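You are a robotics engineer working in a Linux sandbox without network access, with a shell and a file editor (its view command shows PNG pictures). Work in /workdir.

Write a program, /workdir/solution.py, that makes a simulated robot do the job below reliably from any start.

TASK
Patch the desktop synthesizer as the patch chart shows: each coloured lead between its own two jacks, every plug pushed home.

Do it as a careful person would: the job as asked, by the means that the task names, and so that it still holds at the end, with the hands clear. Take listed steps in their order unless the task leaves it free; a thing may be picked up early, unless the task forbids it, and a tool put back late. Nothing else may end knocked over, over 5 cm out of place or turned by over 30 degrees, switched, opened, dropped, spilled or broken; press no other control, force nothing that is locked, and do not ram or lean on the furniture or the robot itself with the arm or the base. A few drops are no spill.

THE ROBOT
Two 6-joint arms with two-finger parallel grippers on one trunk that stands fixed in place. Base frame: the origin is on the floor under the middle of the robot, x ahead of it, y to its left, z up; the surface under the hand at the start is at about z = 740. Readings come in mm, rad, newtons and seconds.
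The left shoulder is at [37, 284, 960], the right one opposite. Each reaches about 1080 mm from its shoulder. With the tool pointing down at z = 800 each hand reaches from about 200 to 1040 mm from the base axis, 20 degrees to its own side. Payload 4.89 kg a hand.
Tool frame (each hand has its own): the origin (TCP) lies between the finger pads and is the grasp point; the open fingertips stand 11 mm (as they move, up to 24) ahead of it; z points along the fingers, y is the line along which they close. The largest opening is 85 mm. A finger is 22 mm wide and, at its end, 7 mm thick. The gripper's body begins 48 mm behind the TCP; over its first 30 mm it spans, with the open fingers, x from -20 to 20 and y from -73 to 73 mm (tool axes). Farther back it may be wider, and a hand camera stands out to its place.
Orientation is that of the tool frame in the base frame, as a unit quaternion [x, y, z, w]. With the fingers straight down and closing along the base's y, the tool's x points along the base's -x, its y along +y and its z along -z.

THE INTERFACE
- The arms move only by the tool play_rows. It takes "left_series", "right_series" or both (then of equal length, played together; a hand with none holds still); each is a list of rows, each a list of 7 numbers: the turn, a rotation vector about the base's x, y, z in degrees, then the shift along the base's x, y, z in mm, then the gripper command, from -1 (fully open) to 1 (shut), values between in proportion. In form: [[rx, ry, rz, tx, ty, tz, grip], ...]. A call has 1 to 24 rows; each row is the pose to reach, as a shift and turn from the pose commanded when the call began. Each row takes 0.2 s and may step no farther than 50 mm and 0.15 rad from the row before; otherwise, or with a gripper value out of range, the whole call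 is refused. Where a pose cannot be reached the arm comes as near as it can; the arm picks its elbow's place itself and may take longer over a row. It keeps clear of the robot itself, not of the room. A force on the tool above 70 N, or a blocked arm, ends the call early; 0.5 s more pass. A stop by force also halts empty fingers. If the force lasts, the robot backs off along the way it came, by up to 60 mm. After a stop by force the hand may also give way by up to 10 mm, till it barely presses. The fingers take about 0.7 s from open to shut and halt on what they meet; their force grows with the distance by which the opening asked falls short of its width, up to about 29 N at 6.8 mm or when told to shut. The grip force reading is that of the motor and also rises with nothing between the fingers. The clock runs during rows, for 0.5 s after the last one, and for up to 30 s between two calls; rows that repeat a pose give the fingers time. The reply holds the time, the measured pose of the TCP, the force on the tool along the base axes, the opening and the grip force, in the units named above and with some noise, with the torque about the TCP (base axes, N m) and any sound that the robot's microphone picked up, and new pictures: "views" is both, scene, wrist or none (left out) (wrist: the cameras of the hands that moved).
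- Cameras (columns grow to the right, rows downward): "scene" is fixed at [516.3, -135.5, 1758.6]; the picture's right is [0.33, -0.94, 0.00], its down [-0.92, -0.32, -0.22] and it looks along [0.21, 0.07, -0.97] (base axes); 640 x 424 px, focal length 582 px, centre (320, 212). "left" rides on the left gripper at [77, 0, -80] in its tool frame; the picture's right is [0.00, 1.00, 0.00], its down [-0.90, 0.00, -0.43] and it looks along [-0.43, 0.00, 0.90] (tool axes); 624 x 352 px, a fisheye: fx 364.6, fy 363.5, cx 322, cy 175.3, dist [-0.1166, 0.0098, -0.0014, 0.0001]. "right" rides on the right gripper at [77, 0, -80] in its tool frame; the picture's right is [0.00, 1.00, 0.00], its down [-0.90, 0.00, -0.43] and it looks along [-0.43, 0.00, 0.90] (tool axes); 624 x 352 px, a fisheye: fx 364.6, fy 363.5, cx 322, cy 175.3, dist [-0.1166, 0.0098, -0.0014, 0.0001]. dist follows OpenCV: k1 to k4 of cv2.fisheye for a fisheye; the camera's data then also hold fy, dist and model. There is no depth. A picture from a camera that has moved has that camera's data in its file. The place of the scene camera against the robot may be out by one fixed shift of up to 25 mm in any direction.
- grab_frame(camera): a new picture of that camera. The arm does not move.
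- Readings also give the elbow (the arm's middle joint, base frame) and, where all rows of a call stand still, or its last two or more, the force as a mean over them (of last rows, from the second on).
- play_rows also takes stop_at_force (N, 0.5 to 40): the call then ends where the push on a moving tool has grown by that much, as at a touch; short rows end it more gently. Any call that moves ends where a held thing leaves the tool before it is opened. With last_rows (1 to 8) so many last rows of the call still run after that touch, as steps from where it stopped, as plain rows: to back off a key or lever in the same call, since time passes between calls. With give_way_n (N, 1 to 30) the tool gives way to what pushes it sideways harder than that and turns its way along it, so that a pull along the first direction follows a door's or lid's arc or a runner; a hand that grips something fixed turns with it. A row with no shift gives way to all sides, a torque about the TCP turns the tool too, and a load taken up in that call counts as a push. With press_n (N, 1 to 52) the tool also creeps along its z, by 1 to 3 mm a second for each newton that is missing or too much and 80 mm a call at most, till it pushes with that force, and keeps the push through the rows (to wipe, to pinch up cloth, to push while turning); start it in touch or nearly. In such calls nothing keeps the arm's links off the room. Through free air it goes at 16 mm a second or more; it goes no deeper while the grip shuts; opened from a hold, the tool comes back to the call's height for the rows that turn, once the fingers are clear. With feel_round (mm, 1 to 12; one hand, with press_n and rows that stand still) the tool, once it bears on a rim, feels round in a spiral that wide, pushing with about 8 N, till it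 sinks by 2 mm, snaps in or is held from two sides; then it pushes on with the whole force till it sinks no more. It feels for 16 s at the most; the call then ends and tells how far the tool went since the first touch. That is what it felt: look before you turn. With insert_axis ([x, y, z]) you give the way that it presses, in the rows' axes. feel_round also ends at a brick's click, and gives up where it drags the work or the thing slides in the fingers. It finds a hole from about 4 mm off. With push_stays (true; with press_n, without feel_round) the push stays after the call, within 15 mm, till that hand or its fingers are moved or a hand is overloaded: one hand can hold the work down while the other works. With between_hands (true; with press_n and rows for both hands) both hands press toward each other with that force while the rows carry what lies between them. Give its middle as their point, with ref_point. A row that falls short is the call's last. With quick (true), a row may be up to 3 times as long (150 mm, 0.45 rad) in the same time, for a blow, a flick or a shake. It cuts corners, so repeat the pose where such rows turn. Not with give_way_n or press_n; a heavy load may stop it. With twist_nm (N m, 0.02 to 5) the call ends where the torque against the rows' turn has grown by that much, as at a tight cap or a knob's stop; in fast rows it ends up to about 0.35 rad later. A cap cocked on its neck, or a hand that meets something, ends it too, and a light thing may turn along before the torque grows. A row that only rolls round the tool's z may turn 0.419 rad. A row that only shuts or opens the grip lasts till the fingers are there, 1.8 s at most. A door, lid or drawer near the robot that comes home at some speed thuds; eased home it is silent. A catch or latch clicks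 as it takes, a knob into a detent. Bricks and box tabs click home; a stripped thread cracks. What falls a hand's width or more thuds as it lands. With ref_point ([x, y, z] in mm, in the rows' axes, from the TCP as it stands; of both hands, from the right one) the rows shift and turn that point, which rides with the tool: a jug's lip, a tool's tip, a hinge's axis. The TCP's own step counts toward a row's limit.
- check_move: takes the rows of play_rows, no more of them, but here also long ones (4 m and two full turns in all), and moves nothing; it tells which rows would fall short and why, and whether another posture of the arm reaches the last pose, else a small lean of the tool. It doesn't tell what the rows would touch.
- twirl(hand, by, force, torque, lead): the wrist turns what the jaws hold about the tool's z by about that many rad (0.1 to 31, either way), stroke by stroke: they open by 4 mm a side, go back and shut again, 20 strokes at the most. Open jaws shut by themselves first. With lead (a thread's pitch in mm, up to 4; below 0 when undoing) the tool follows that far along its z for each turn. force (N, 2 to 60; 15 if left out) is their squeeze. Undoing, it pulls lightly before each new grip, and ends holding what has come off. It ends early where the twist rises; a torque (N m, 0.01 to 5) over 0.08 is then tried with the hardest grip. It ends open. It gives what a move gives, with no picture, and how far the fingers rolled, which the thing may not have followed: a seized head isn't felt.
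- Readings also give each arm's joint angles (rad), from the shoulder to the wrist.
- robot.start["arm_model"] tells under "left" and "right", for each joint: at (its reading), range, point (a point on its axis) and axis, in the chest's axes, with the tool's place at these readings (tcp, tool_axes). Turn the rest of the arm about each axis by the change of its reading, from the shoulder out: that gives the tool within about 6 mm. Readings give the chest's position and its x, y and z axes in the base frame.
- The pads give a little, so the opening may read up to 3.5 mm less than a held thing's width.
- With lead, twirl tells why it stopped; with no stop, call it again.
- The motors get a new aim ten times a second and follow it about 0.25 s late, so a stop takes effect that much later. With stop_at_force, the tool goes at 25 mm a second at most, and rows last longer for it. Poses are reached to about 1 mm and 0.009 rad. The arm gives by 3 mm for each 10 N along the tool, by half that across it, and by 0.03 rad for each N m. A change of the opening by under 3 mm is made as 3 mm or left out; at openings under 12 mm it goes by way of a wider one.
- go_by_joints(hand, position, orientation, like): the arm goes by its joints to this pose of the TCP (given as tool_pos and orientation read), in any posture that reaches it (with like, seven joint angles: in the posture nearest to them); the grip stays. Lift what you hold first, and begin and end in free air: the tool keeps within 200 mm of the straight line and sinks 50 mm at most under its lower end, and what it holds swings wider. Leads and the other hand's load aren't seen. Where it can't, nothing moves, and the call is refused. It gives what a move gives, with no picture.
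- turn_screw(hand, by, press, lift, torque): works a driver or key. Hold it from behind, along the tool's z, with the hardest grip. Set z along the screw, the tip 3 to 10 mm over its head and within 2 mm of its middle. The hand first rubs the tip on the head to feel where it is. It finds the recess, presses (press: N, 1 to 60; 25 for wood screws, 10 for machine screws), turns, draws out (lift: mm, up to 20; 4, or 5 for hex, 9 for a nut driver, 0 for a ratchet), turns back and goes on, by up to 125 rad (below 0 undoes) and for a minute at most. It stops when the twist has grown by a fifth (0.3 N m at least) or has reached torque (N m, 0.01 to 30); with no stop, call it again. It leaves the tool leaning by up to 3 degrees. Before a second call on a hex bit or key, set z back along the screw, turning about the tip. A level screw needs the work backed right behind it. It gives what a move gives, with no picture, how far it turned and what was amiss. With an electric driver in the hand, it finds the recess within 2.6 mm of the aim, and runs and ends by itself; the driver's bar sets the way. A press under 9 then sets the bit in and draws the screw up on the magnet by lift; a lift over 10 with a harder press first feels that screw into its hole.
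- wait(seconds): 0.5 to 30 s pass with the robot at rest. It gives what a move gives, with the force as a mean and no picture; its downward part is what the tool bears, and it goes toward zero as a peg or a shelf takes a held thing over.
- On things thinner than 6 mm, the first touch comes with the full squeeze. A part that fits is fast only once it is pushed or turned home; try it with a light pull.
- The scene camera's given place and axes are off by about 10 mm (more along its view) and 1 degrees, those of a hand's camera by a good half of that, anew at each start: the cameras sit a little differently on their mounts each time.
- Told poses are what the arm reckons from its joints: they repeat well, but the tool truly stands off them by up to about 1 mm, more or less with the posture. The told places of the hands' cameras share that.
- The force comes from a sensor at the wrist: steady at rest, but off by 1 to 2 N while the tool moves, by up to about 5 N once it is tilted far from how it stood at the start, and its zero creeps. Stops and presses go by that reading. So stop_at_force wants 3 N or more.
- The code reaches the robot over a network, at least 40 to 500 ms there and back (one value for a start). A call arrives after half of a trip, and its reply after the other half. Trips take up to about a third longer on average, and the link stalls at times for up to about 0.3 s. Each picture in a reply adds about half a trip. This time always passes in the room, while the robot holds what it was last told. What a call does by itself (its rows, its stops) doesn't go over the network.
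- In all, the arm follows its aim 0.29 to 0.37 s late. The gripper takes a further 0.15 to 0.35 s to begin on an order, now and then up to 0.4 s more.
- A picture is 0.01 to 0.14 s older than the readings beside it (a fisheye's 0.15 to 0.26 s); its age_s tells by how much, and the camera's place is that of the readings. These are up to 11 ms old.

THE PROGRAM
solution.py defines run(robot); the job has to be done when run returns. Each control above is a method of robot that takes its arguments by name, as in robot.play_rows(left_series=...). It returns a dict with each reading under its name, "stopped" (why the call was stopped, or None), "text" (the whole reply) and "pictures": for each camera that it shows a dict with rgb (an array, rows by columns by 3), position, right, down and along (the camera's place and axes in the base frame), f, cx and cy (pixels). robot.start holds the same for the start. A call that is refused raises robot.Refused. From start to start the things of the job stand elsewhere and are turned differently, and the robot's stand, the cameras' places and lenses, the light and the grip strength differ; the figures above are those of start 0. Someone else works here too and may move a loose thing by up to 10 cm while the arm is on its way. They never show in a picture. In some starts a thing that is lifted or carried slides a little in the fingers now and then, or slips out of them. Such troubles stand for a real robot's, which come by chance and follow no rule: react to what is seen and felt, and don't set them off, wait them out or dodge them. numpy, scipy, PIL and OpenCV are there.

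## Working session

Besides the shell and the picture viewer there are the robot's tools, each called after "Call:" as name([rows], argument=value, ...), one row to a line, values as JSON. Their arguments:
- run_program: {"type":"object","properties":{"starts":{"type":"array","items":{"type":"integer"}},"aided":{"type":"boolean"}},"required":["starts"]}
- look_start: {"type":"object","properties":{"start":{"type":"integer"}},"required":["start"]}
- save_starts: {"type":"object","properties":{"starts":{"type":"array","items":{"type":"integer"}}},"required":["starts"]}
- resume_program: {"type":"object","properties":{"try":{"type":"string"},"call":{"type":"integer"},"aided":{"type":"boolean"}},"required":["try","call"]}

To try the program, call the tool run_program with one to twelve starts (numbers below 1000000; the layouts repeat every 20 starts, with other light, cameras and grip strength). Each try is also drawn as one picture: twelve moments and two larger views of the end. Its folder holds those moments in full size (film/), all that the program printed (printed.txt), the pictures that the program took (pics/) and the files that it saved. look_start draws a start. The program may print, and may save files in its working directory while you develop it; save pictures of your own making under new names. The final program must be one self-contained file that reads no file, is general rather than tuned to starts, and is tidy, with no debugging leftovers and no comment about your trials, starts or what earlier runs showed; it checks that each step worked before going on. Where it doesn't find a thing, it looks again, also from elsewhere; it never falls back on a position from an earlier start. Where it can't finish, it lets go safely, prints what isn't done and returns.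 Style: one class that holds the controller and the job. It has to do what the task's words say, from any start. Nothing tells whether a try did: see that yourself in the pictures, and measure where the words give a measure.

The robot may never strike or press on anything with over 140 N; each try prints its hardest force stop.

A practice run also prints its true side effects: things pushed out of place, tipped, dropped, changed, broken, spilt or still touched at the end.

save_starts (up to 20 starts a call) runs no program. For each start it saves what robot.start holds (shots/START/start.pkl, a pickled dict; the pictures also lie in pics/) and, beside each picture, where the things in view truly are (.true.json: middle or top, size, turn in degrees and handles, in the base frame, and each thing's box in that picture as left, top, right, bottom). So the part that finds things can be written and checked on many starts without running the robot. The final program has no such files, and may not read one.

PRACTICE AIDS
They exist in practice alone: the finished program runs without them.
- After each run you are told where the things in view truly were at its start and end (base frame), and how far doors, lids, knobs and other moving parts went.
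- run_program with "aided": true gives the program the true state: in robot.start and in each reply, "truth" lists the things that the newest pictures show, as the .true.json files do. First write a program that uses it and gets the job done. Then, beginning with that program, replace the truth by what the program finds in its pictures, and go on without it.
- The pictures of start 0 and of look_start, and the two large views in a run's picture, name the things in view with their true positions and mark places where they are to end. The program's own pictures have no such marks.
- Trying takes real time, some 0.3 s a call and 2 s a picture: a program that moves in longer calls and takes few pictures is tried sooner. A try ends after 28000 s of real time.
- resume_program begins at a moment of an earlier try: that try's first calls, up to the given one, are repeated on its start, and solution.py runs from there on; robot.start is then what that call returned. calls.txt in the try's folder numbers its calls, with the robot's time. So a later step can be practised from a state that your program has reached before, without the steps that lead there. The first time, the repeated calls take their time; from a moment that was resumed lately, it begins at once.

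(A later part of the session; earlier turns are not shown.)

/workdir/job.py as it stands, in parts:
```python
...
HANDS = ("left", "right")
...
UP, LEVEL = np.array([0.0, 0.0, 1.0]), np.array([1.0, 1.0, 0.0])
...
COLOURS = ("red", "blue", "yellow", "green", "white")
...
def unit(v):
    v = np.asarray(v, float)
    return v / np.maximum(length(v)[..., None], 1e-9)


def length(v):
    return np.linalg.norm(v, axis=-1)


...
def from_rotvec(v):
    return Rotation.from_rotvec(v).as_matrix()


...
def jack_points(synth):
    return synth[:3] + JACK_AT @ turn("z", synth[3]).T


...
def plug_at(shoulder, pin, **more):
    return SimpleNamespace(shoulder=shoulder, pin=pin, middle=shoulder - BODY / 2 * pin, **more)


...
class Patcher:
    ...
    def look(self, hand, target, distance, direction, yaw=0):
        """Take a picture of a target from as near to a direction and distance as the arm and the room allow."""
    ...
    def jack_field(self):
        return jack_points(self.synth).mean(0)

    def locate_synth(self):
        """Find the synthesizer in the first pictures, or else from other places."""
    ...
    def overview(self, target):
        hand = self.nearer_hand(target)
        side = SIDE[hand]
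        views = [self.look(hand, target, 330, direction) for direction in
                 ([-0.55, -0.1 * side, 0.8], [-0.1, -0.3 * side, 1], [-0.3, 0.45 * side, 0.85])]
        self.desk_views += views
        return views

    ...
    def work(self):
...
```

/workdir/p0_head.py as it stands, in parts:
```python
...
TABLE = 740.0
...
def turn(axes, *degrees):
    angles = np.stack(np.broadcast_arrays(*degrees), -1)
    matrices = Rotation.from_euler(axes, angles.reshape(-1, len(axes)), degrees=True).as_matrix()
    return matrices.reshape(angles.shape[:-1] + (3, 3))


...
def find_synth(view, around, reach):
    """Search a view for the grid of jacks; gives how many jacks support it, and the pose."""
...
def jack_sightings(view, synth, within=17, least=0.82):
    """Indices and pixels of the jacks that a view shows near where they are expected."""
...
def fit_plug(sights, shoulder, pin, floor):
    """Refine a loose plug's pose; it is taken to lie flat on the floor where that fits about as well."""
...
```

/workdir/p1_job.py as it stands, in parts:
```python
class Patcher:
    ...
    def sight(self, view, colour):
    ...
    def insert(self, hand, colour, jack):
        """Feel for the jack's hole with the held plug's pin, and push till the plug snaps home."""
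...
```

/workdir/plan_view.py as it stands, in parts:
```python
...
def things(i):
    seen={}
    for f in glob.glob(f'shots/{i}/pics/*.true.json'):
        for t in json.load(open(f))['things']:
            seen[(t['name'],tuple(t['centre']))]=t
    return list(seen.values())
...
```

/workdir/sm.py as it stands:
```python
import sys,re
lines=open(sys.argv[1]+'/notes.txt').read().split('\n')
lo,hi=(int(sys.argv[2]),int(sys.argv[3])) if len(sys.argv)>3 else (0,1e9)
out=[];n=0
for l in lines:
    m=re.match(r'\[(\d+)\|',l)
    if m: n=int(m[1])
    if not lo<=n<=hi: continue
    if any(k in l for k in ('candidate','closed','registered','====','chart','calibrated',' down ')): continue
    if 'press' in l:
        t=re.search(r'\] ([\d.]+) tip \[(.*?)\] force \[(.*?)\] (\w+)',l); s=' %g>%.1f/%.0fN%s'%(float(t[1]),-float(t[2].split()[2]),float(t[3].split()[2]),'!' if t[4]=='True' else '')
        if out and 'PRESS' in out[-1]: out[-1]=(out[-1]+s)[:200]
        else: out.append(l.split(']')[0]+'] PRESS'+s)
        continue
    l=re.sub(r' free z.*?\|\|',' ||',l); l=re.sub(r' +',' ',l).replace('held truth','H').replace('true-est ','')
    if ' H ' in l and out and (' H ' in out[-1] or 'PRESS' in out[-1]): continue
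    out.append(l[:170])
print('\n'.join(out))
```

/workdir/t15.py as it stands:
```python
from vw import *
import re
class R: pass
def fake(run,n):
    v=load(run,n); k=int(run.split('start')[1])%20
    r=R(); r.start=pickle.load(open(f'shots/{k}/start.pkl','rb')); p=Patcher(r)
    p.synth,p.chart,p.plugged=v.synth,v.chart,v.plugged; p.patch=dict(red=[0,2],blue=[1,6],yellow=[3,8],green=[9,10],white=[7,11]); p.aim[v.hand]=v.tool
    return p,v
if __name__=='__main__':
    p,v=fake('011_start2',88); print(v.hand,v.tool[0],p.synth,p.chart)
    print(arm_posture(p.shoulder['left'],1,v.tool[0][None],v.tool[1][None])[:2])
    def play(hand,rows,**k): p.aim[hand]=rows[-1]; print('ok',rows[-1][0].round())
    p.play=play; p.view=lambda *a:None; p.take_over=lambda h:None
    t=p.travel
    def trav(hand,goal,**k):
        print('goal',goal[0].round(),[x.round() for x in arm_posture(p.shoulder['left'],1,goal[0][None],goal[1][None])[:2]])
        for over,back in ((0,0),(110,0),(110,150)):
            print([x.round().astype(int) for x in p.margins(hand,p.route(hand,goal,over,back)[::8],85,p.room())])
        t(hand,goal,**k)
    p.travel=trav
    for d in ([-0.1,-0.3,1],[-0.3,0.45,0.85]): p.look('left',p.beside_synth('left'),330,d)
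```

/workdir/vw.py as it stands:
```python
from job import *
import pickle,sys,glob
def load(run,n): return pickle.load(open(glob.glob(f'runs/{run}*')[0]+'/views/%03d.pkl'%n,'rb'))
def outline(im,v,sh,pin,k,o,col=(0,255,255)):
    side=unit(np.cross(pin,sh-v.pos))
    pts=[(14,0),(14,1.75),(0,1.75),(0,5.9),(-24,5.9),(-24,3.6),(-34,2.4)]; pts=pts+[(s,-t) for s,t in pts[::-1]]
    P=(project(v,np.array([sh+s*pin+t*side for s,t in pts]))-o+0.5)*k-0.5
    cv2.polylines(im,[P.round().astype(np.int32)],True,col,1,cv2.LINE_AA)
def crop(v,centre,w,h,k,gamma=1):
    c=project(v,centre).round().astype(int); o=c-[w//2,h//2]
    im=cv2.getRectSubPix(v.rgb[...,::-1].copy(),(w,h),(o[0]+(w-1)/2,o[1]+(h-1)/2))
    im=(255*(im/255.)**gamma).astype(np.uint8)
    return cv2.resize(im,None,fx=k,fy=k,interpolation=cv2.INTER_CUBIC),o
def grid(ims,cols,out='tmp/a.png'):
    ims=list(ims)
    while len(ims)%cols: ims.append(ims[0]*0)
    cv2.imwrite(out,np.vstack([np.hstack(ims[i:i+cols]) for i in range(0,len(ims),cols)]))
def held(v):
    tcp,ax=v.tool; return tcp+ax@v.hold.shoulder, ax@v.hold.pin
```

```bash
cd /workdir && sed -n 1,14p plan_view.py | cut -c1-200; python3 - <<'E'
import sys; sys.argv=['x']
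import json,glob
T={}
for f in glob.glob('shots/0/pics/*.true.json'):
    for x in json.load(open(f)): T[x['name']]=x
for k,x in T.items():
    if 'lead' not in k: print(k,{a:b for a,b in x.items() if a in('centre','middle','yaw','size')})
E
cat > tmp/f.py <<'E'
import sys; sys.path.insert(0,'.')
from t15 import *
for n,mid,head in ((184,[722.5,173.8,747.3],319),(192,[708.7,96.7,749.6],270),(175,[708.1,224.1,747.6],153)):
    p,v=fake('015_start8',n); S=[p.sight(load('015_start8',i),'white') for i in (n-1,n)]
    pin=turn('z',head)[:,0]
    print([round(fit_plug(S,np.array(mid)+12*q,q,TABLE).score,2) for q in (pin,-pin)])
E
python3 tmp/f.py
```

```text
import json,glob,numpy as np,cv2
COL=dict(red=(0,0,255),blue=(255,80,0),yellow=(0,200,230),green=(0,160,0),white=(120,120,120))
def things(i):
    seen={}
    for f in glob.glob(f'shots/{i}/pics/*.true.json'):
        for t in json.load(open(f))['things']:
            seen[(t['name'],tuple(t['centre']))]=t
    return list(seen.values())
if __name__=='__main__':
  ims=[]
  for i in range(20):
    im=np.full((300,560,3),255,np.uint8)
    P=lambda p:(int(280-p[1]*0.45),int((1100-p[0])*0.45))
    for t in things(i):
[np.float64(0.75), np.float64(0.84)]
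[np.float64(0.76), np.float64(0.8)]
[np.float64(0.9), np.float64(0.78)]Traceback (most recent call last):
  File "<stdin>", line 5, in <module>
TypeError: string indices must be integers, not 'str'
```

```bash
cd /workdir && python3 - <<'E'
from plan_view import things
for i in (0,17):
  for x in things(i):
    if 'synthes' in x['name'] or 'chart' in x['name'] or 'card' in x['name'] or 'red mini' in x['name']: print(i,{a:b for a,b in x.items() if a in('name','centre','yaw','size')})
print([sum('plug' in x['name'] for x in things(i)) for i in range(20)],[sum('synthes' in x['name'] for x in things(i)) for i in range(20)])
E
grep -h "chart" runs/015_start*/notes.txt | cut -c1-60; grep -h "calibrated right" runs/015_start*/notes.txt | sed 's/.*\] \[/[/'
```

```text
0 {'name': 'red mini plug', 'centre': [665.0, -354.0, 746.0], 'size': [12.0, 12.0, 48.0], 'yaw': 111.0}
0 {'name': 'red mini plug', 'centre': [680.0, -391.0, 746.0], 'size': [12.0, 12.0, 48.0], 'yaw': 111.0}
17 {'name': 'red mini plug', 'centre': [547.0, -102.0, 746.0], 'size': [12.0, 12.0, 48.0], 'yaw': 87.0}
17 {'name': 'red mini plug', 'centre': [545.0, -142.0, 746.0], 'size': [12.0, 12.0, 48.0], 'yaw': 87.0}
17 {'name': 'desktop synthesizer', 'centre': [712.0, -7.0, 772.0], 'size': [324.0, 180.0, 64.0], 'yaw': -97.0}
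[10, 10, 10, 10, 10, 10, 10, 10, 10, 10, 10, 10, 10, 10, 10, 10, 10, 10, 10, 10] [0, 0, 0, 0, 0, 0, 0, 0, 0, 0, 0, 0, 0, 0, 0, 1, 1, 1, 0, 1]
[6|20|v5] chart [ 903.48 -149.37    1.33] {'red': [0, 2], 'b
[6|17|v5] chart [ 854.21 -149.41    0.56] {'red': [0, 2], 'b
[6|18|v5] chart [855.29  -0.28   0.42] {'red': [0, 2], 'blue
[7|22|v6] chart [800.69  50.19  -0.2 ] {'red': [0, 2], 'blue
[6|18|v5] chart [ 854.05 -100.16   -0.1 ] {'red': [0, 2], 'b
[7|21|v6] chart [ 952.65 -150.7     0.5 ] {'red': [0, 2], 'b
[6|19|v5] chart [ 901.57 -100.24    0.34] {'red': [0, 2], 'b
[6|21|v5] chart [ 954.89 -100.87    0.37] {'red': [0, 2], 'b
[ 735.22 -156.4   790.19    3.54] True
[ 738.15 -146.17  790.3    -2.71] True
[711.76  -7.37 789.83  -6.86] True
[628.7   55.41 789.19   9.17] True
[681.66 -83.23 789.76   4.31] True
[ 795.36 -148.49  789.32    2.64] True
[776.73 -88.22 789.64  -6.49] True
[818.17 -93.54 790.98   8.34] True
```

```bash
cd /workdir && cat > dry.py <<'E'
"""kinematic dry run of the planning on all layouts"""
from job import *
import pickle,sys,traceback
from plan_view import things
np.set_printoptions(precision=0,suppress=True,linewidth=200)
class Fake:
    class Refused(Exception): pass
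    def __init__(s,k):
        s.start=pickle.load(open(f'shots/{k}/start.pkl','rb')); s.r=dict(s.start); s.t=0
    def play_rows(s,**k):
        r=dict(s.r); s.t+=0.7
        for h in HANDS:
            rows=k.get(h+'_series')
            if not rows: continue
            a=np.array([[0]*7]+rows,float); assert len(rows)<=24
            d=length(np.diff(a[:,3:6],axis=0)); assert d.max()<=50
            R=Rotation.from_rotvec(np.radians(a[:,:3])); assert (R[1:]*R[:-1].inv()).magnitude().max()<=0.15
            s.t+=np.maximum(0.2,d/25 if 'stop_at_force' in k else 0).sum() if 'stop_at_force' in k else 0.2*len(rows)
            r[h+'_tool_pos']=np.array(r[h+'_tool_pos'])+a[-1,3:6]; r[h+'_orientation']=(R[-1]*Rotation.from_quat(r[h+'_orientation'])).as_quat()
            r[h+'_opening']=max((1-a[-1,6])*42.5,11.5)
        r['stopped']=None; r['text']='snap'; s.r=r; return r
class Dry(Patcher):
    def __init__(s,k):
        super().__init__(Fake(k)); s.k=k; s.log=[]
        s.true={c:[plug_at(np.array(x['centre'])+10*p,p,score=.9,credit=.9) for x in things(k) if x['name']==c+' mini plug' for p in [turn('z',x['yaw']+90)[:,0]]] for c in COLOURS}
    def note(s,*w):
        if w[0].strip() in('route',):
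            if w[1]<-3: s.log.append('route%.0f%s'%(w[1],w[2]))
            else: s.log.append('%d/%d'%w[2])
        if w[0]=='place': s.log.append('place%s@%d'%((w[1]-s.synth[:3])@turn('z',s.synth[3]),w[2]))
        if w[0] in('draw','free from foot'): s.log.append(w[0])
        if w[0]=='grasp': s.log.append('%s%d%s'%(w[1].hand[0],w[1].slant,'' if w[1].direct else 'MOVE'))
    def view(s,hand,d): return None
    def survey(s):
        s.synth=s.locate_synth(); s.chart=np.array([round((s.synth[0]+145)/50)*50+3,round(s.synth[1]/50)*50,0.]); s.first_place=s.synth[:3]
        s.patch=dict(red=[0,2],blue=[1,6],yellow=[3,8],green=[9,10],white=[7,11]); s.lying=dict(s.true)
    def search(s,c):
        s.log.append('\n   '+c); s.overview(np.mean([p.middle for p in s.lying[c]],0)); s.desk_views=[None]
        for p in s.lying[c]: p.score=.9
        return s.lying[c]
    def examine(s,hand,c,plug):
        above=unit(UP+[-.3,0,0]); across=unit(np.cross(plug.pin,above))
        for side in(-1,1): s.look(hand,plug.middle,190,above+.8*side*across+.3*UP)
        return plug,[]
    def look_at_synth(s,hand): s.look(hand,s.jack_field(),260,[-.25,0,1],s.synth[3])
    def register(s,v,j): return jack_points(s.synth)[j]
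    def move_synth(s,by,end): s.synth=s.synth+[*by,0]
    def inspect(s):
        hand="left" if s.synth[1]>0 else "right"; s.look_at_synth(hand)
        for y in(-.5,0,.5): s.look(hand,s.jack_field(),260,turn('z',s.synth[3])@[-.7,y,.65],s.synth[3])
    def attempt(s,step,*a):
        step(*a); return True
import job
def run(k):
    d=Dry(k); x0=d.locate_synth()[0]
    job.open_desk=lambda v,c:None; job.project=lambda v,p,o=project: p if v is None else o(v,p); job.sample=lambda im,p,*a,o=sample: ((p[...,0]>x0-170)&(p[...,0]<x0+100))*1. if im is None else o(im,p,*a)
    job.print=lambda *a:None
    try: d.work(); r='ok'
    except Exception as e: r='FAIL '+traceback.format_exc()[-500:]
    return '%d %s t=%.0f %s'%(k,r,d.robot.t,' '.join(d.log) if V or r!='ok' else ' '.join(x for x in d.log if any(w in x for w in('route','MOVE','place','foot'))))
V='-v' in sys.argv
if __name__=='__main__':
    from multiprocessing import Pool
    ks=[int(a) for a in sys.argv[1:] if a!='-v'] or range(20)
    with Pool(4,maxtasksperchild=1) as P:
        for r in P.imap(run,ks): print(r)
E
nproc; OMP_NUM_THREADS=1 python3 dry.py -v 0 2; OMP_NUM_THREADS=1 python3 dry.py
```

```text
2
0 ok t=717 
   red r10MOVE place[ -90. -240.  -44.]@180 0/0 
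   red r50 draw place[ -30. -105.    6.]@150 0/0 0/0 
   red r45 1/0 
   green l39 place[-30.   0.   6.]@30 0/0 0/0 
   green r50 0/70 
   blue l50 1/0 
   blue l39 0/0 
   yellow r45 0/70 
   yellow r45 1/70 
   white l45 0/70 
   white l50 50/150
2 ok t=768 
   red r50 place[ -15. -105.    6.]@150 0/0 0/0 
   red r45 1/0 
   green l50 place[-15.  -0.   6.]@180 0/0 0/0 
   green r39 1/0 
   blue l50 draw place[-60. 225. -44.]@210 0/0 1/70 
   blue l50 0/150 
   yellow r50 place[-105. -240.  -44.]@180 0/0 0/70 
   yellow r50 1/70 
   white l50 0/150 
   white l50 110/150
0 ok t=717 r10MOVE place[ -90. -240.  -44.]@180 place[ -30. -105.    6.]@150 place[-30.   0.   6.]@30
1 ok t=757 place[ -30. -105.    6.]@150 place[-30.   0.   6.]@30 l10MOVE place[ 15. 225. -44.]@210 route-3(110, 0)
2 ok t=768 place[ -15. -105.    6.]@150 place[-15.  -0.   6.]@180 place[-60. 225. -44.]@210 place[-105. -240.  -44.]@180
3 ok t=716 place[ -30. -105.    6.]@180 place[-15.  -0.   6.]@0
4 ok t=881 place[-45.  -90.    5.9]@120 place[-4.50000000e+01  1.11224811e-14  5.90000000e+00]@30 l10MOVE place[-60.  345.  -44.1]@180 l10MOVE place[-45.  225.  -44.1]@210 r10MOVE place[ -60.  -270.   -44.1]@150 l10MOVE place[-45.  390.  -44.1]@150 l10MOVE place[-45.  225.  -44.1]@210
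5 ok t=945 r10MOVE place[ -60.  -270.   -44.1]@210 place[ -30.  -105.     5.9]@270 place[-3.00000000e+01 -1.38511918e-14  5.90000000e+00]@0 l10MOVE place[ 15.  315.  -44.1]@240 l10MOVE place[-60.  225.  -44.1]@210 place[-120.  -240.   -44.1]@180 l10MOVE place[-90.  375.  -44.1]@180 l10MOVE place[-60.  225.  -44.1]@210
6 ok t=695 place[ -30.  -105.     5.9]@150 place[-3.00000000e+01  1.26633576e-15  5.90000000e+00]@30
7 ok t=693 place[ -15.  -105.     5.9]@150 free from foot place[-4.50000000e+01 -5.11153633e-15  5.90000000e+00]@30
8 ok t=834 r10MOVE place[-150.  -105.   -44.1]@90 place[-3.0000000e+01  4.2530837e-15  5.9000000e+00]@30 l10MOVE place[-30.  270.  -44.1]@210 l10MOVE place[-45.  225.  -44.1]@210 r10MOVE place[-105.  -255.   -44.1]@210 r10MOVE place[-105.  -255.   -44.1]@210
9 ok t=699 place[-45.  -90.    5.9]@120 free from foot place[-3.00000000e+01  2.48843637e-15  5.90000000e+00]@30
10 ok t=706 place[ -15.  -105.     5.9]@180 place[-3.0000000e+01 -2.0451559e-15  5.9000000e+00]@30
11 ok t=734 place[ -15.  -105.     5.9]@180 place[-3.00000000e+01  9.56161722e-16  5.90000000e+00]@180 place[ -90.  -255.   -44.1]@180
12 ok t=683 place[ -15.  -105.     5.9]@150 place[-135.    75.   -44.1]@300
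13 ok t=791 place[ -30.  -105.     5.9]@120 place[-1.50000000e+01 -1.04370566e-15  5.90000000e+00]@0 l10MOVE place[ 60.  300.  -44.1]@240 l10MOVE place[ 60.  225.  -44.1]@240
14 ok t=802 place[ -15.  -105.     5.9]@150 place[-15.  -15.    5.9]@210 l10MOVE place[ 90.  285.  -44.1]@180 l10MOVE place[ 60.  225.  -44.1]@210
15 ok t=807 r10MOVE place[ -45.  -105.     5.9]@210 place[ -30.  -105.     5.9]@210 l10MOVE place[-3.8585514e-14  2.2500000e+02 -4.4100000e+01]@210 place[-3.00000000e+01 -8.45351472e-15  5.90000000e+00]@30 l10MOVE place[-15.  390.  -44.1]@150
16 ok t=806 place[ -30.  -105.     5.9]@180 l10MOVE place[-75.  255.  -44.1]@180 place[-1.50000000e+01  2.24345284e-15  5.90000000e+00]@0 l10MOVE place[-60.  225.  -44.1]@210 place[ -90.  -255.   -44.1]@180
17 ok t=724 r10MOVE place[ -60.  -120.     5.9]@180 place[ -30.  -105.     5.9]@180 place[-1.50000000e+01 -6.59379387e-15  5.90000000e+00]@0
18 ok t=814 place[ -30.  -105.     5.9]@120 place[-3.00000000e+01  7.03379254e-15  5.90000000e+00]@30 l10MOVE place[-30.  315.  -44.1]@240 l10MOVE place[-15.  225.  -44.1]@240 r10MOVE place[  15.  -270.   -44.1]@120 r10MOVE place[  15.  -270.   -44.1]@120
19 ok t=727 place[ -15.  -105.     5.9]@150 l10MOVE place[-105.   210.   -44.1]@210 place[-150.    90.   -44.1]@270
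```

Call:
run_program(starts=[0,2,7,15,17,5,8,3], aided=true)

```text
start 0: the program ran to its end; ended at 1395 s after 447 calls; force stops 0; side effects: none; picture: runs/016_start0/film.png
truly, at the start (base frame, mm): red synth lead middle [783.0, -330.0, 742.0]; red mini plug middle [665.0, -354.0, 746.0], turned 111.0 degrees; red mini plug middle [680.0, -391.0, 746.0], turned 111.0 degrees; blue synth lead middle [722.0, 114.0, 742.0]; blue mini plug middle [607.0, 131.0, 746.0], turned 82.0 degrees; blue mini plug middle [602.0, 91.0, 746.0], turned 82.0 degrees; yellow synth lead middle [836.0, -480.0, 742.0]; yellow mini plug middle [725.0, -435.0, 746.0], turned 77.0 degrees; yellow mini plug middle [716.0, -474.0, 746.0], turned 77.0 degrees; green synth lead middle [800.0, 68.0, 742.0]; green mini plug middle [681.0, 86.0, 746.0], turned 91.0 degrees; green mini plug middle [682.0, 46.0, 746.0], turned 91.0 degrees; white synth lead middle [726.0, 255.0, 742.0]; white mini plug middle [607.0, 248.0, 746.0], turned 103.0 degrees; white mini plug middle [616.0, 209.0, 746.0], turned 103.0 degrees; valve middle [611.0, 370.0, 791.0], turned -90.0 degrees
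truly, at the end (base frame, mm): red synth lead middle [752.0, -69.0, 819.0]; red mini plug middle [715.0, -31.0, 800.0], turned -76.0 degrees; red mini plug middle [718.0, -73.0, 800.0], turned 95.0 degrees; blue synth lead middle [761.0, -70.0, 826.0]; blue mini plug middle [723.0, -157.0, 800.0], turned 94.0 degrees; blue mini plug middle [667.0, -34.0, 800.0], turned -42.0 degrees; yellow synth lead middle [755.0, -114.0, 860.0]; yellow mini plug middle [725.0, -199.0, 800.0], turned 99.0 degrees; yellow mini plug middle [670.0, -76.0, 800.0], turned -131.0 degrees; green synth lead middle [745.0, -219.0, 856.0]; green mini plug middle [728.0, -241.0, 800.0], turned -136.0 degrees; green mini plug middle [677.0, -202.0, 800.0], turned 86.0 degrees; white synth lead middle [748.0, -198.0, 843.0]; white mini plug middle [680.0, -244.0, 800.0], turned 103.0 degrees; white mini plug middle [675.0, -160.0, 800.0], turned 95.0 degrees; valve middle [611.0, 370.0, 791.0], turned -90.0 degrees
the green plug isn't where it was seen
All leads are patched.
clock 1394.8 real 2406

start 2: the program ran to its end; ended at 1545 s after 530 calls; force stops 0; side effects: synth white lead b is still touched; picture: runs/016_start2/film.png
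truly, at the start (base frame, mm): red synth lead middle [775.0, -248.0, 742.0]; red mini plug middle [678.0, -178.0, 746.0], turned 64.0 degrees; red mini plug middle [661.0, -214.0, 746.0], turned 64.0 degrees; blue synth lead middle [639.0, 293.0, 744.0]; blue mini plug middle [553.0, 372.0, 746.0], turned 53.0 degrees; blue mini plug middle [529.0, 340.0, 746.0], turned 53.0 degrees; yellow synth lead middle [671.0, -166.0, 744.0]; yellow mini plug middle [553.0, -161.0, 746.0], turned 96.0 degrees; yellow mini plug middle [557.0, -201.0, 746.0], turned 96.0 degrees; green synth lead middle [748.0, 356.0, 742.0]; green mini plug middle [629.0, 357.0, 746.0], turned 99.0 degrees; green mini plug middle [635.0, 317.0, 746.0], turned 99.0 degrees; white synth lead middle [673.0, 434.0, 742.0]; white mini plug middle [556.0, 455.0, 746.0], turned 90.0 degrees; white mini plug middle [555.0, 415.0, 746.0], turned 90.0 degrees; valve middle [581.0, 570.0, 791.0], turned -90.0 degrees
truly, at the end (base frame, mm): red synth lead middle [705.0, 63.0, 805.0]; red mini plug middle [652.0, -59.0, 797.0], turned -65.0 degrees; red mini plug middle [605.0, 136.0, 800.0], turned 102.0 degrees; blue synth lead middle [702.0, 148.0, 781.0]; blue mini plug middle [633.0, 287.0, 746.0], turned 71.0 degrees; blue mini plug middle [620.0, 54.0, 800.0], turned 70.0 degrees; yellow synth lead middle [638.0, -50.0, 798.0]; yellow mini plug middle [628.0, 12.0, 800.0], turned 79.0 degrees; yellow mini plug middle [639.0, -184.0, 747.0], turned -37.0 degrees; green synth lead middle [659.0, 31.0, 803.0]; green mini plug middle [636.0, -29.0, 800.0], turned 102.0 degrees; green mini plug middle [561.0, 70.0, 796.0], turned 11.0 degrees; white synth lead middle [602.0, 133.0, 826.0];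 white mini plug middle [548.0, 281.0, 752.0], turned -148.0 degrees; white mini plug middle [574.0, 45.0, 844.0], turned 106.0 degrees; desktop synthesizer middle [632.0, 56.0, 772.0], turned -80.0 degrees
a move fell short (stopped in row 1 (right hand): 
a move fell short (stopped in row 3 (right hand): 
the fingers didn't close on the yellow plug alone
the white plug didn't go into its jack
            ^^^^^^^^^^^^^^^^^^^^^^^^^^
KeyError: 'too many'

clock 1544.9 real 2587

start 7: the program ran to its end; ended at 1139 s after 385 calls; force stops 0; side effects: none; picture: runs/016_start7/film.png
truly, at the start (base frame, mm): red synth lead middle [845.0, -355.0, 742.0]; red mini plug middle [732.0, -314.0, 746.0], turned 80.0 degrees; red mini plug middle [725.0, -354.0, 746.0], turned 80.0 degrees; blue synth lead middle [786.0, 171.0, 742.0]; blue mini plug middle [681.0, 230.0, 746.0], turned 70.0 degrees; blue mini plug middle [668.0, 192.0, 746.0], turned 70.0 degrees; yellow synth lead middle [736.0, -419.0, 742.0]; yellow mini plug middle [635.0, -355.0, 746.0], turned 67.0 degrees; yellow mini plug middle [619.0, -391.0, 746.0], turned 67.0 degrees; green synth lead middle [718.0, 42.0, 742.0]; green mini plug middle [629.0, 122.0, 746.0], turned 58.0 degrees; green mini plug middle [607.0, 88.0, 746.0], turned 58.0 degrees; white synth lead middle [767.0, 274.0, 742.0]; white mini plug middle [652.0, 307.0, 746.0], turned 84.0 degrees; white mini plug middle [647.0, 267.0, 746.0], turned 84.0 degrees; valve middle [611.0, 420.0, 791.0], turned -90.0 degrees
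truly, at the end (base frame, mm): red synth lead middle [774.0, -80.0, 818.0]; red mini plug middle [752.0, -41.0, 800.0], turned 84.0 degrees; red mini plug middle [756.0, 0.0, 800.0], turned 88.0 degrees; blue synth lead middle [792.0, -52.0, 828.0]; blue mini plug middle [743.0, -125.0, 800.0], turned 55.0 degrees; blue mini plug middle [708.0, 5.0, 800.0], turned -82.0 degrees; yellow synth lead middle [743.0, -128.0, 825.0]; yellow mini plug middle [738.0, -167.0, 800.0], turned 81.0 degrees; yellow mini plug middle [704.0, -36.0, 800.0], turned -74.0 degrees; green synth lead middle [736.0, -243.0, 809.0]; green mini plug middle [734.0, -209.0, 800.0], turned 78.0 degrees; green mini plug middle [691.0, -162.0, 800.0], turned 61.0 degrees; white synth lead middle [762.0, -167.0, 841.0]; white mini plug middle [686.0, -203.0, 800.0], turned 61.0 degrees; white mini plug middle [695.0, -120.0, 800.0], turned 84.0 degrees; valve middle [611.0, 420.0, 791.0], turned -90.0 degrees
All leads are patched.
clock 1138.5 real 1826

start 15: the program ran to its end; ended at 1060 s after 373 calls; force stops 0; side effects: none; picture: runs/016_start15/film.png
truly, at the start (base frame, mm): red synth lead middle [679.0, -211.0, 742.0]; red mini plug middle [564.0, -242.0, 746.0], turned 115.0 degrees; red mini plug middle [580.0, -278.0, 746.0], turned 115.0 degrees; blue synth lead middle [666.0, 90.0, 742.0]; blue mini plug middle [549.0, 115.0, 746.0], turned 87.0 degrees; blue mini plug middle [547.0, 75.0, 746.0], turned 87.0 degrees; yellow synth lead middle [692.0, -371.0, 742.0]; yellow mini plug middle [572.0, -365.0, 746.0], turned 97.0 degrees; yellow mini plug middle [577.0, -404.0, 746.0], turned 97.0 degrees; green synth lead middle [836.0, 90.0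, 742.0]; green mini plug middle [719.0, 97.0, 746.0], turned 90.0 degrees; green mini plug middle [719.0, 57.0, 746.0], turned 90.0 degrees; white synth lead middle [836.0, 227.0, 742.0]; white mini plug middle [719.0, 254.0, 746.0], turned 87.0 degrees; white mini plug middle [717.0, 214.0, 746.0], turned 87.0 degrees; desktop synthesizer middle [737.0, -147.0, 772.0], turned -93.0 degrees
truly, at the end (base frame, mm): red synth lead middle [802.0, -47.0, 842.0]; red mini plug middle [730.0, -62.0, 800.0], turned 91.0 degrees; red mini plug middle [732.0, -21.0, 800.0], turned 62.0 degrees; blue synth lead middle [776.0, -63.0, 851.0]; blue mini plug middle [684.0, -18.0, 800.0], turned 111.0 degrees; blue mini plug middle [725.0, -146.0, 800.0], turned 58.0 degrees; yellow synth lead middle [737.0, -125.0, 826.0]; yellow mini plug middle [682.0, -60.0, 800.0], turned 36.0 degrees; yellow mini plug middle [723.0, -188.0, 800.0], turned 88.0 degrees; green synth lead middle [756.0, -165.0, 818.0]; green mini plug middle [721.0, -230.0, 800.0], turned 87.0 degrees; green mini plug middle [675.0, -186.0, 800.0], turned -110.0 degrees; white synth lead middle [746.0, -192.0, 850.0]; white mini plug middle [673.0, -228.0, 800.0], turned 105.0 degrees; white mini plug middle [678.0, -144.0, 800.0], turned 90.0 degrees; valve middle [561.0, 370.0, 791.0], turned -90.0 degrees
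All leads are patched.
clock 1059.7 real 1834

start 17: the program ran to its end; ended at 1465 s after 538 calls; force stops 0; side effects: none; picture: runs/016_start17/film.png
truly, at the start (base frame, mm): red synth lead middle [664.0, -130.0, 742.0]; red mini plug middle [547.0, -102.0, 746.0], turned 87.0 degrees; red mini plug middle [545.0, -142.0, 746.0], turned 87.0 degrees; blue synth lead middle [803.0, 338.0, 742.0]; blue mini plug middle [683.0, 331.0, 746.0], turned 103.0 degrees; blue mini plug middle [692.0, 292.0, 746.0], turned 103.0 degrees; yellow synth lead middle [814.0, -289.0, 742.0]; yellow mini plug middle [695.0, -280.0, 746.0], turned 95.0 degrees; yellow mini plug middle [698.0, -320.0, 746.0], turned 95.0 degrees; green synth lead middle [823.0, 243.0, 742.0]; green mini plug middle [704.0, 244.0, 746.0], turned 98.0 degrees; green mini plug middle [710.0, 205.0, 746.0], turned 99.0 degrees; white synth lead middle [701.0, 355.0, 742.0]; white mini plug middle [599.0, 329.0, 746.0], turned 91.0 degrees; white mini plug middle [599.0, 289.0, 746.0], turned 91.0 degrees; desktop synthesizer middle [712.0, -7.0, 772.0], turned -97.0 degrees
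truly, at the end (base frame, mm): red synth lead middle [766.0, 7.0, 822.0]; red mini plug middle [714.0, 75.0, 800.0], turned -122.0 degrees; red mini plug middle [709.0, 33.0, 800.0], turned 95.0 degrees; blue synth lead middle [707.0, 18.0, 833.0]; blue mini plug middle [666.0, 80.0, 800.0], turned -103.0 degrees; blue mini plug middle [699.0, -51.0, 800.0], turned 85.0 degrees; yellow synth lead middle [738.0, -11.0, 843.0]; yellow mini plug middle [661.0, 38.0, 800.0], turned 41.0 degrees; yellow mini plug middle [694.0, -92.0, 800.0], turned 86.0 degrees; green synth lead middle [706.0, -57.0, 810.0]; green mini plug middle [689.0, -134.0, 800.0], turned 83.0 degrees; green mini plug middle [646.0, -87.0, 800.0], turned -53.0 degrees; white synth lead middle [712.0, -81.0, 852.0]; white mini plug middle [642.0, -128.0, 800.0], turned 115.0 degrees; white mini plug middle [651.0, -45.0, 800.0], turned 83.0 degrees; valve middle [561.0, 520.0, 791.0], turned -90.0 degrees
the red plug didn't go into its jack
the blue plug didn't go into its jack
All leads are patched.
clock 1464.4 real 2680

start 5: the program ran to its end; ended at 1217 s after 435 calls; force stops 0; side effects: none; picture: runs/016_start5/film.png
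truly, at the start (base frame, mm): red synth lead middle [893.0, -365.0, 742.0]; red mini plug middle [783.0, -356.0, 746.0], turned 117.0 degrees; red mini plug middle [801.0, -391.0, 746.0], turned 117.0 degrees; blue synth lead middle [938.0, 130.0, 742.0]; blue mini plug middle [827.0, 175.0, 746.0], turned 77.0 degrees; blue mini plug middle [818.0, 134.0, 746.0], turned 79.0 degrees; yellow synth lead middle [775.0, -406.0, 742.0]; yellow mini plug middle [657.0, -391.0, 746.0], turned 123.0 degrees; yellow mini plug middle [679.0, -424.0, 746.0], turned 123.0 degrees; green synth lead middle [795.0, 160.0, 742.0]; green mini plug middle [681.0, 122.0, 746.0], turned 118.0 degrees; green mini plug middle [700.0, 87.0, 746.0], turned 118.0 degrees; white synth lead middle [903.0, 255.0, 742.0]; white mini plug middle [784.0, 261.0, 746.0], turned 96.0 degrees; white mini plug middle [788.0, 222.0, 746.0], turned 96.0 degrees; valve middle [661.0, 370.0, 791.0], turned -90.0 degrees
truly, at the end (base frame, mm): red synth lead middle [833.0, -68.0, 839.0]; red mini plug middle [777.0, -22.0, 800.0], turned -170.0 degrees; red mini plug middle [779.0, -64.0, 800.0], turned 84.0 degrees; blue synth lead middle [825.0, -61.0, 851.0]; blue mini plug middle [729.0, -25.0, 800.0], turned 118.0 degrees; blue mini plug middle [783.0, -148.0, 800.0], turned 62.0 degrees; yellow synth lead middle [755.0, -129.0, 823.0]; yellow mini plug middle [731.0, -67.0, 800.0], turned -75.0 degrees; yellow mini plug middle [785.0, -190.0, 800.0], turned 92.0 degrees; green synth lead middle [825.0, -174.0, 808.0]; green mini plug middle [737.0, -193.0, 800.0], turned 81.0 degrees; green mini plug middle [787.0, -232.0, 800.0], turned 86.0 degrees; white synth lead middle [807.0,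 -194.0, 849.0]; white mini plug middle [739.0, -234.0, 800.0], turned 130.0 degrees; white mini plug middle [735.0, -151.0, 800.0], turned 94.0 degrees; valve middle [661.0, 370.0, 791.0], turned -90.0 degrees
no white plug can be grasped
a move fell short (stopped in row 2 (left hand): t
All leads are patched.
clock 1216.6 real 2072

start 8: the program ran to its end; ended at 68 s after 19 calls; force stops 0; side effects: none; picture: runs/016_start8/film.png
truly, at the start (base frame, mm): red synth lead middle [779.0, -327.0, 742.0]; red mini plug middle [661.0, -308.0, 746.0], turned 91.0 degrees; red mini plug middle [661.0, -348.0, 746.0], turned 91.0 degrees; blue synth lead middle [907.0, 150.0, 742.0]; blue mini plug middle [789.0, 169.0, 746.0], turned 90.0 degrees; blue mini plug middle [789.0, 129.0, 746.0], turned 90.0 degrees; yellow synth lead middle [923.0, -378.0, 742.0]; yellow mini plug middle [803.0, -373.0, 746.0], turned 97.0 degrees; yellow mini plug middle [808.0, -413.0, 746.0], turned 97.0 degrees; green synth lead middle [772.0, 90.0, 742.0]; green mini plug middle [659.0, 130.0, 746.0], turned 80.0 degrees; green mini plug middle [652.0, 91.0, 746.0], turned 80.0 degrees; white synth lead middle [810.0, 193.0, 742.0]; white mini plug middle [706.0, 227.0, 746.0], turned 63.0 degrees; white mini plug middle [688.0, 191.0, 746.0], turned 63.0 degrees; valve middle [661.0, 420.0, 791.0], turned -90.0 degrees
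truly, at the end (base frame, mm): red synth lead middle [779.0, -327.0, 742.0]; red mini plug middle [661.0, -308.0, 746.0], turned 91.0 degrees; red mini plug middle [661.0, -348.0, 746.0], turned 91.0 degrees; blue synth lead middle [907.0, 150.0, 742.0]; blue mini plug middle [789.0, 169.0, 746.0], turned 90.0 degrees; blue mini plug middle [789.0, 129.0, 746.0], turned 90.0 degrees; yellow synth lead middle [923.0, -378.0, 742.0]; yellow mini plug middle [803.0, -373.0, 746.0], turned 97.0 degrees; yellow mini plug middle [808.0, -413.0, 746.0], turned 97.0 degrees; green synth lead middle [772.0, 90.0, 742.0]; green mini plug middle [659.0, 130.0, 746.0], turned 80.0 degrees; green mini plug middle [652.0, 91.0, 746.0], turned 80.0 degrees; white synth lead middle [810.0, 193.0, 742.0]; white mini plug middle [706.0, 227.0, 746.0], turned 63.0 degrees; white mini plug middle [688.0, 191.0, 746.0], turned 63.0 degrees; desktop synthesizer middle [818.0, -93.0, 772.0], turned -82.0 degrees
the jacks aren't to be seen
the jacks aren't to be seen
Not done: the lead in red, blue, yellow, green, white isn't patched.
clock 68.0 real 70

start 3: the program ran to its end; ended at 1519 s after 559 calls; force stops 0; side effects: synth blue lead b is still touched; synth blue lead is still touched; picture: runs/016_start3/film.png
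truly, at the start (base frame, mm): red synth lead middle [795.0, -324.0, 743.0]; red mini plug middle [676.0, -300.0, 746.0], turned 109.0 degrees; red mini plug middle [689.0, -338.0, 746.0], turned 109.0 degrees; blue synth lead middle [699.0, 180.0, 747.0]; blue mini plug middle [590.0, 226.0, 746.0], turned 76.0 degrees; blue mini plug middle [580.0, 188.0, 746.0], turned 75.0 degrees; yellow synth lead middle [716.0, -296.0, 742.0]; yellow mini plug middle [599.0, -319.0, 746.0], turned 111.0 degrees; yellow mini plug middle [613.0, -357.0, 746.0], turned 111.0 degrees; green synth lead middle [808.0, 207.0, 743.0]; green mini plug middle [698.0, 162.0, 746.0], turned 124.0 degrees; green mini plug middle [718.0, 127.0, 746.0], turned 116.0 degrees; white synth lead middle [793.0, 210.0, 745.0]; white mini plug middle [680.0, 247.0, 746.0], turned 86.0 degrees; white mini plug middle [672.0, 207.0, 746.0], turned 81.0 degrees; valve middle [631.0, 420.0, 791.0], turned -90.0 degrees
truly, at the end (base frame, mm): red synth lead middle [726.0, 38.0, 821.0]; red mini plug middle [661.0, 41.0, 800.0], turned 106.0 degrees; red mini plug middle [664.0, -1.0, 800.0], turned 158.0 degrees; blue synth lead middle [630.0, -127.0, 816.0]; blue mini plug middle [633.0, -286.0, 759.0], turned 116.0 degrees; blue mini plug middle [671.0, -84.0, 841.0], turned 73.0 degrees; yellow synth lead middle [710.0, -316.0, 743.0]; yellow mini plug middle [593.0, -310.0, 746.0], turned 102.0 degrees; yellow mini plug middle [593.0, -327.0, 746.0], turned 80.0 degrees; green synth lead middle [715.0, -135.0, 818.0]; green mini plug middle [677.0, -169.0, 800.0], turned -85.0 degrees; green mini plug middle [626.0, -130.0, 801.0], turned 116.0 degrees; white synth lead middle [773.0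, 145.0, 744.0]; white mini plug middle [677.0, 205.0, 746.0], turned -133.0 degrees; white mini plug middle [665.0, 191.0, 747.0], turned -102.0 degrees; desktop synthesizer middle [682.0, -84.0, 772.0], turned -86.0 degrees
the red plug didn't go into its jack
a move fell short (stopped in row 12 (right hand):
the green plug didn't go into its jack
the blue plug didn't go into its jack
            ^^^^^^^^^^^^^^^^^^^^^^^^^^
KeyError: 'too many'

clock 1519.1 real 3051
```

```bash
cd /workdir; sed -i "s/'====','chart'/'====','both ways','last look','chart'/" sm.py; python3 - <<'E'
from t15 import *
for n in range(1,8):
    try: v=load('016_start8',n)
    except: break
    sup,s=find_synth(v,v.synth[:3],(200,300)); print(n,v.hand,sup,np.round(s,1),np.round(v.synth,1),[len(jack_sightings(v,x,w)[0]) for x in (v.synth,s) for w in (3,6)],len(jack_sightings(v,s,6,0.7)[0]))
E
cat runs/016_start8/notes.txt | cut -c1-150; python3 sm.py runs/016_start2 | cut -c1-150 | grep -v -E "route|surveyed" | sed -E 's/\|[0-9]+\|/|/' | head -70
```

```text
1 left 15.5 [ 817.4 -100.4  790.     8.1] [ 821.1 -106.3  790.     8.9] [0, 4, 12, 12] 12
2 left 15.0 [811.6 -93.3 790.    7.9] [ 817.4 -100.4  790.     8.1] [0, 2, 6, 11] 11
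3 left 13.0 [ 812.1 -101.9  790.     8.1] [ 817.4 -100.4  790.     8.1] [0, 4, 3, 10] 10
4 left 15.0 [ 820.9 -100.6  790.     8.1] [ 817.4 -100.4  790.     8.1] [2, 9, 4, 12] 12
5 left 8.5 [944.8 -76.6 791.    8.8] [817.7 -93.8 791.    8.5] [0, 0, 0, 0] 7
6 right 12.5 [813.7 -55.9 791.    8.3] [817.7 -93.8 791.    8.5] [2, 8, 6, 10] 10
7 right 17.0 [818.8 -94.7 791.    8.4] [817.7 -93.8 791.    8.5] [4, 11, 6, 10] 10
[2|6|v1] relocated [ 821.08 -106.28  790.      8.9 ] [ 817.4  -100.41  790.      8.06]
[5|17|v4] calibrated left [ 2.05  3.03 -7.32 -0.44  0.45 -0.31] [817.68 -93.83 790.98   8.54] True
[6|21|v5] chart [ 954.31 -100.77    0.32] {'red': [0, 2], 'blue': [1, 6], 'yellow': [3, 8], 'green': [9, 10], 'white': [7, 11]}
[10|34|v8] TROUBLE survey the jacks aren't to be seen
[12|43|v9] relocated [ 821.08 -106.28  790.      8.9 ] [818.09 -94.03 790.     8.44]
[15|54|v12] calibrated left [ 1.9   2.61 -7.24 -0.51  0.51 -0.3 ] [817.57 -93.81 790.87   8.55] True
[19|68|v15] TROUBLE survey the jacks aren't to be seen
[2|v1] relocated [633.38 62.48 790. 8.64] [632.6 49.64 790. 9.42]
[10|v8] relocated [628.72 55.69 790.27 9.58] [632.19 56.69 790.27 8.7 ]
[26|v22] examined red mid [ 662.2 -215.6 745.9] head 154 el 0.0 sc 0.81 [0.76 0.82] || red along 0.2 side 0.9 z -0.1 tilt 90
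[26|v22] grasp right slant 50 depth 5 side_z 0.00 cost -7.8
[31|v23] place [631.39 -50.17 794.69] 150 bare 1.00 beyond -60.98
[39|v23] insert red (1, 0) yaw 9.53
[42|v23] H red [0.51 0.37 0.28] tilt 1 yaw 101.00 est tilt 0.2 open 11.50
[44|v24] PRESS 3.5>1.6/2N 7.5>5.9/4N 7.5>5.9/3N 11>7.0/7N 21>13.0/16N!
[58|v29] examined red mid [645.2 -50.6 795.7] head 196 el 8.0 sc 0.89 [0.88 0.88] || red along -0.6 side 0.2 z -2.0 tilt 98
[58|v29] grasp right slant 10 depth 5 side_z 0.00 cost 11.5
[63|v30] place [646.18 -47.69 794.69] 180 bare 1.00 beyond -60.62
[73|v35] examined red mid [646.6 -52. 796.2] head 199 el 9.5 sc 0.89 [0.87 0.88] || red along -0.1 side -0.5 z -1.5 tilt 99
[73|v35] grasp right slant 10 depth 5 side_z 0.00 cost 11.5
[78|v36] place [646.18 -47.69 794.69] 180 bare 1.00 beyond -60.62
[88|v41] examined red mid [646.6 -52.5 796. ] head 200 el 9.2 sc 0.90 [0.88 0.88] || red along 0.0 side 0.1 z -1.6 tilt 99
[88|v41] grasp right slant 10 depth 5 side_z 0.00 cost 11.5
[93|v42] place [646.18 -47.69 794.69] 180 bare 1.00 beyond -60.62
[103|v47] examined red mid [647. -52.3 796.7] head 200 el 9.4 sc 0.90 [0.89 0.88] || red along 0.6 side -0.3 z -1.0 tilt 100
[103|v47] grasp right slant 10 depth 5 side_z 0.00 cost 11.5
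[108|v48] place [646.18 -47.69 794.69] 180 bare 1.00 beyond -60.62
[119|v53] examined green mid [631.3 355.6 745.9] head 190 el 0.0 sc 0.89 [0.85 0.89] || gre along -0.0 side 1.8 z -0.1 tilt 90
[119|v53] grasp left slant 50 depth 5 side_z 0.00 cost -7.8
[124|v54] place [614.01 53.38 794.69] 180 bare 1.00 beyond -165.95
[134|v54] insert green (5, 0) yaw 9.53
[137|v54] H gre [1.19 0.73 0.45] tilt 1 yaw 100.00 est tilt 0.3 open 11.50
[139|v55] PRESS 3.5>1.6/4N 7.5>1.8/12N 3.5>0.8/6N 7.5>0.8/14N 3.5>0.6/6N 7.5>0.7/14N 3.5>0.6/5N 7.5>0.7/13N 3.5>0.5/7N 7.5>0.6/14N 3.5>2.8/2N 7.5>
[174|v60] examined green mid [627. 45.3 794.7] head 140 el 0.0 sc 0.81 [0.83 0.76] || gre along -0.5 side 1.4 z -1.3 tilt 90
[174|v60] grasp right slant 39 depth 5 side_z 0.00 cost -5.8
[180|v61] insert green (4, 1) yaw 9.53
[185|v61] H gre [-0.18 0.3 0.01] tilt 1 yaw 91.00 est tilt 0.2 open 11.20
[187|v62] PRESS 3.5>1.9/3N 7.5>6.2/5N 7.5>6.4/5N 11>7.0/10N 21>12.4/19N!
[202|v67] examined blue mid [531.4 336.9 745.9] head 144 el 0.0 sc 0.86 [0.81 0.87] || blu along -0.9 side 1.7 z -0.1 tilt 90
[202|v67] grasp left slant 50 depth 5 side_z 0.00 cost -7.8
[207|v68] draw 36.40 8
[208|v68] place [591.56 277.76 745.9 ] 210 bare 1.00 beyond -24.68
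[216|v68] insert blue (3, 0) yaw -20.47
[219|v68] H blu [ 1.46 0.34 -0.9 ] tilt 1 yaw 66.00 est tilt 0.3 open 11.50
[221|v69] PRESS 3.5>0.7/7N 7.5>0.9/14N 3.5>0.1/7N 7.5>-0.1/15N 3.5>1.0/6N 7.5>4.8/6N 7.5>6.9/2N 7.5>7.0/3N 11>7.8/7N 21>13.8/16N!
[244|v74] examined blue mid [621. 276.9 745.9] head 130 el 0.0 sc 0.82 [0.76 0.85] || blu along -1.8 side 1.9 z -0.1 tilt 90
[244|v74] grasp left slant 10 depth 5 side_z 0.00 cost 11.4
[249|v75] place [621.15 282.72 745.9 ] 210 bare 1.00 beyond -21.11
[260|v80] examined blue mid [621.7 283.4 747.5] head 161 el -0.9 sc 0.83 [0.77 0.86] || blu along -1.4 side 1.6 z 1.5 tilt 87
[260|v80] grasp left slant 10 depth 6.5 side_z 0.00 cost 11.0
[265|v81] place [635.94 285.21 745.9 ] 210 bare 1.00 beyond -17.89
[276|v86] examined blue mid [635.5 285.8 747.5] head 165 el -0.7 sc 0.82 [0.77 0.85] || blu along -1.0 side 1.5 z 1.4 tilt 88
[276|v86] grasp left slant 10 depth 6.5 side_z 0.00 cost 11.0
[281|v87] place [635.94 285.21 745.9 ] 210 bare 1.00 beyond -17.89
[291|v92] examined blue mid [635.3 285.1 747.5] head 167 el -0.5 sc 0.83 [0.78 0.84] || blu along -0.7 side 1.3 z 1.5 tilt 88
[291|v92] grasp left slant 10 depth 6.5 side_z 0.00 cost 11.0
[296|v93] place [635.94 285.21 745.9 ] 210 bare 1.00 beyond -17.89
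[307|v98] examined yellow mid [ 559.1 -199.1 745.9] head 188 el 0.0 sc 0.82 [0.78 0.84] || yel along -0.1 side 0.4 z -0.1 tilt 90
[307|v98] grasp right slant 50 depth 5 side_z 0.00 cost -7.8
[312|v99] place [ 560. -168.62 745.9 ] 150 bare 1.00 beyond -57.98
[320|v99] insert yellow (4, 0) yaw 9.53
[323|v99] H yel [0.71 0.58 0.7 ] tilt 0 yaw 107.00 est tilt 0.1 open 11.20
[325|v100] PRESS 3.5>2.4/3N 7.5>6.2/2N 11>7.1/7N 11>7.1/7N 11>7.2/7N 21>12.8/15N!
[341|v106] examined yellow mid [ 581.3 -142. 745.9] head 208 el 0.0 sc 0.80 [0.79 0.78] || yel along -1.0 side -0.6 z -0.1 tilt 90
[341|v106] grasp right slant 60 depth 8 side_z 0.00 cost -7.0
[347|v106] place [ 594.56 -193.24 745.9 ] 180 bare 1.00 beyond -42.22
[348|v106] PLAY a move fell short (stopped in row 1 (right hand): the force on the tool changed by as much as was asked; the commanded pose now l
[348|v106] caught [ 0.46 -0.41 -0.53] [ 2.7 -22.8 -0.8]
[350|v106] PLAY a move fell short (stopped in row 6 (right hand): the force on the tool changed by as much as was asked; the commanded pose now l
[350|v106] caught [-11.04 -3.21 41.07] [ 0.3 0.5 -1.2]
[352|v106] PLAY a move fell short (stopped in row 3 (right hand): the force on the tool changed by as much as was asked; the commanded pose now l
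[352|v106] caught [-6.94 4.99 11.37] [ 1.7 1.7 -1.3]
[354|v106] PLAY a move fell short (stopped in row 1 (right hand): the force on the tool changed by as much as was asked; the commanded pose now l
[354|v106] caught [-0.64 -0.61 -0.53] [ 0.8 -0.1 -1.3]
[356|v106] PLAY a move fell short (stopped in row 5 (right hand): the force on the tool changed by as much as was asked; the commanded pose now l
[356|v106] caught [-0.24 0.09 37.77] [-1.9 0.4 -4.3]
[359|v106] PLAY a move fell short (stopped in row 1 (right hand): the force on the tool changed by as much as was asked; the commanded pose now l
```

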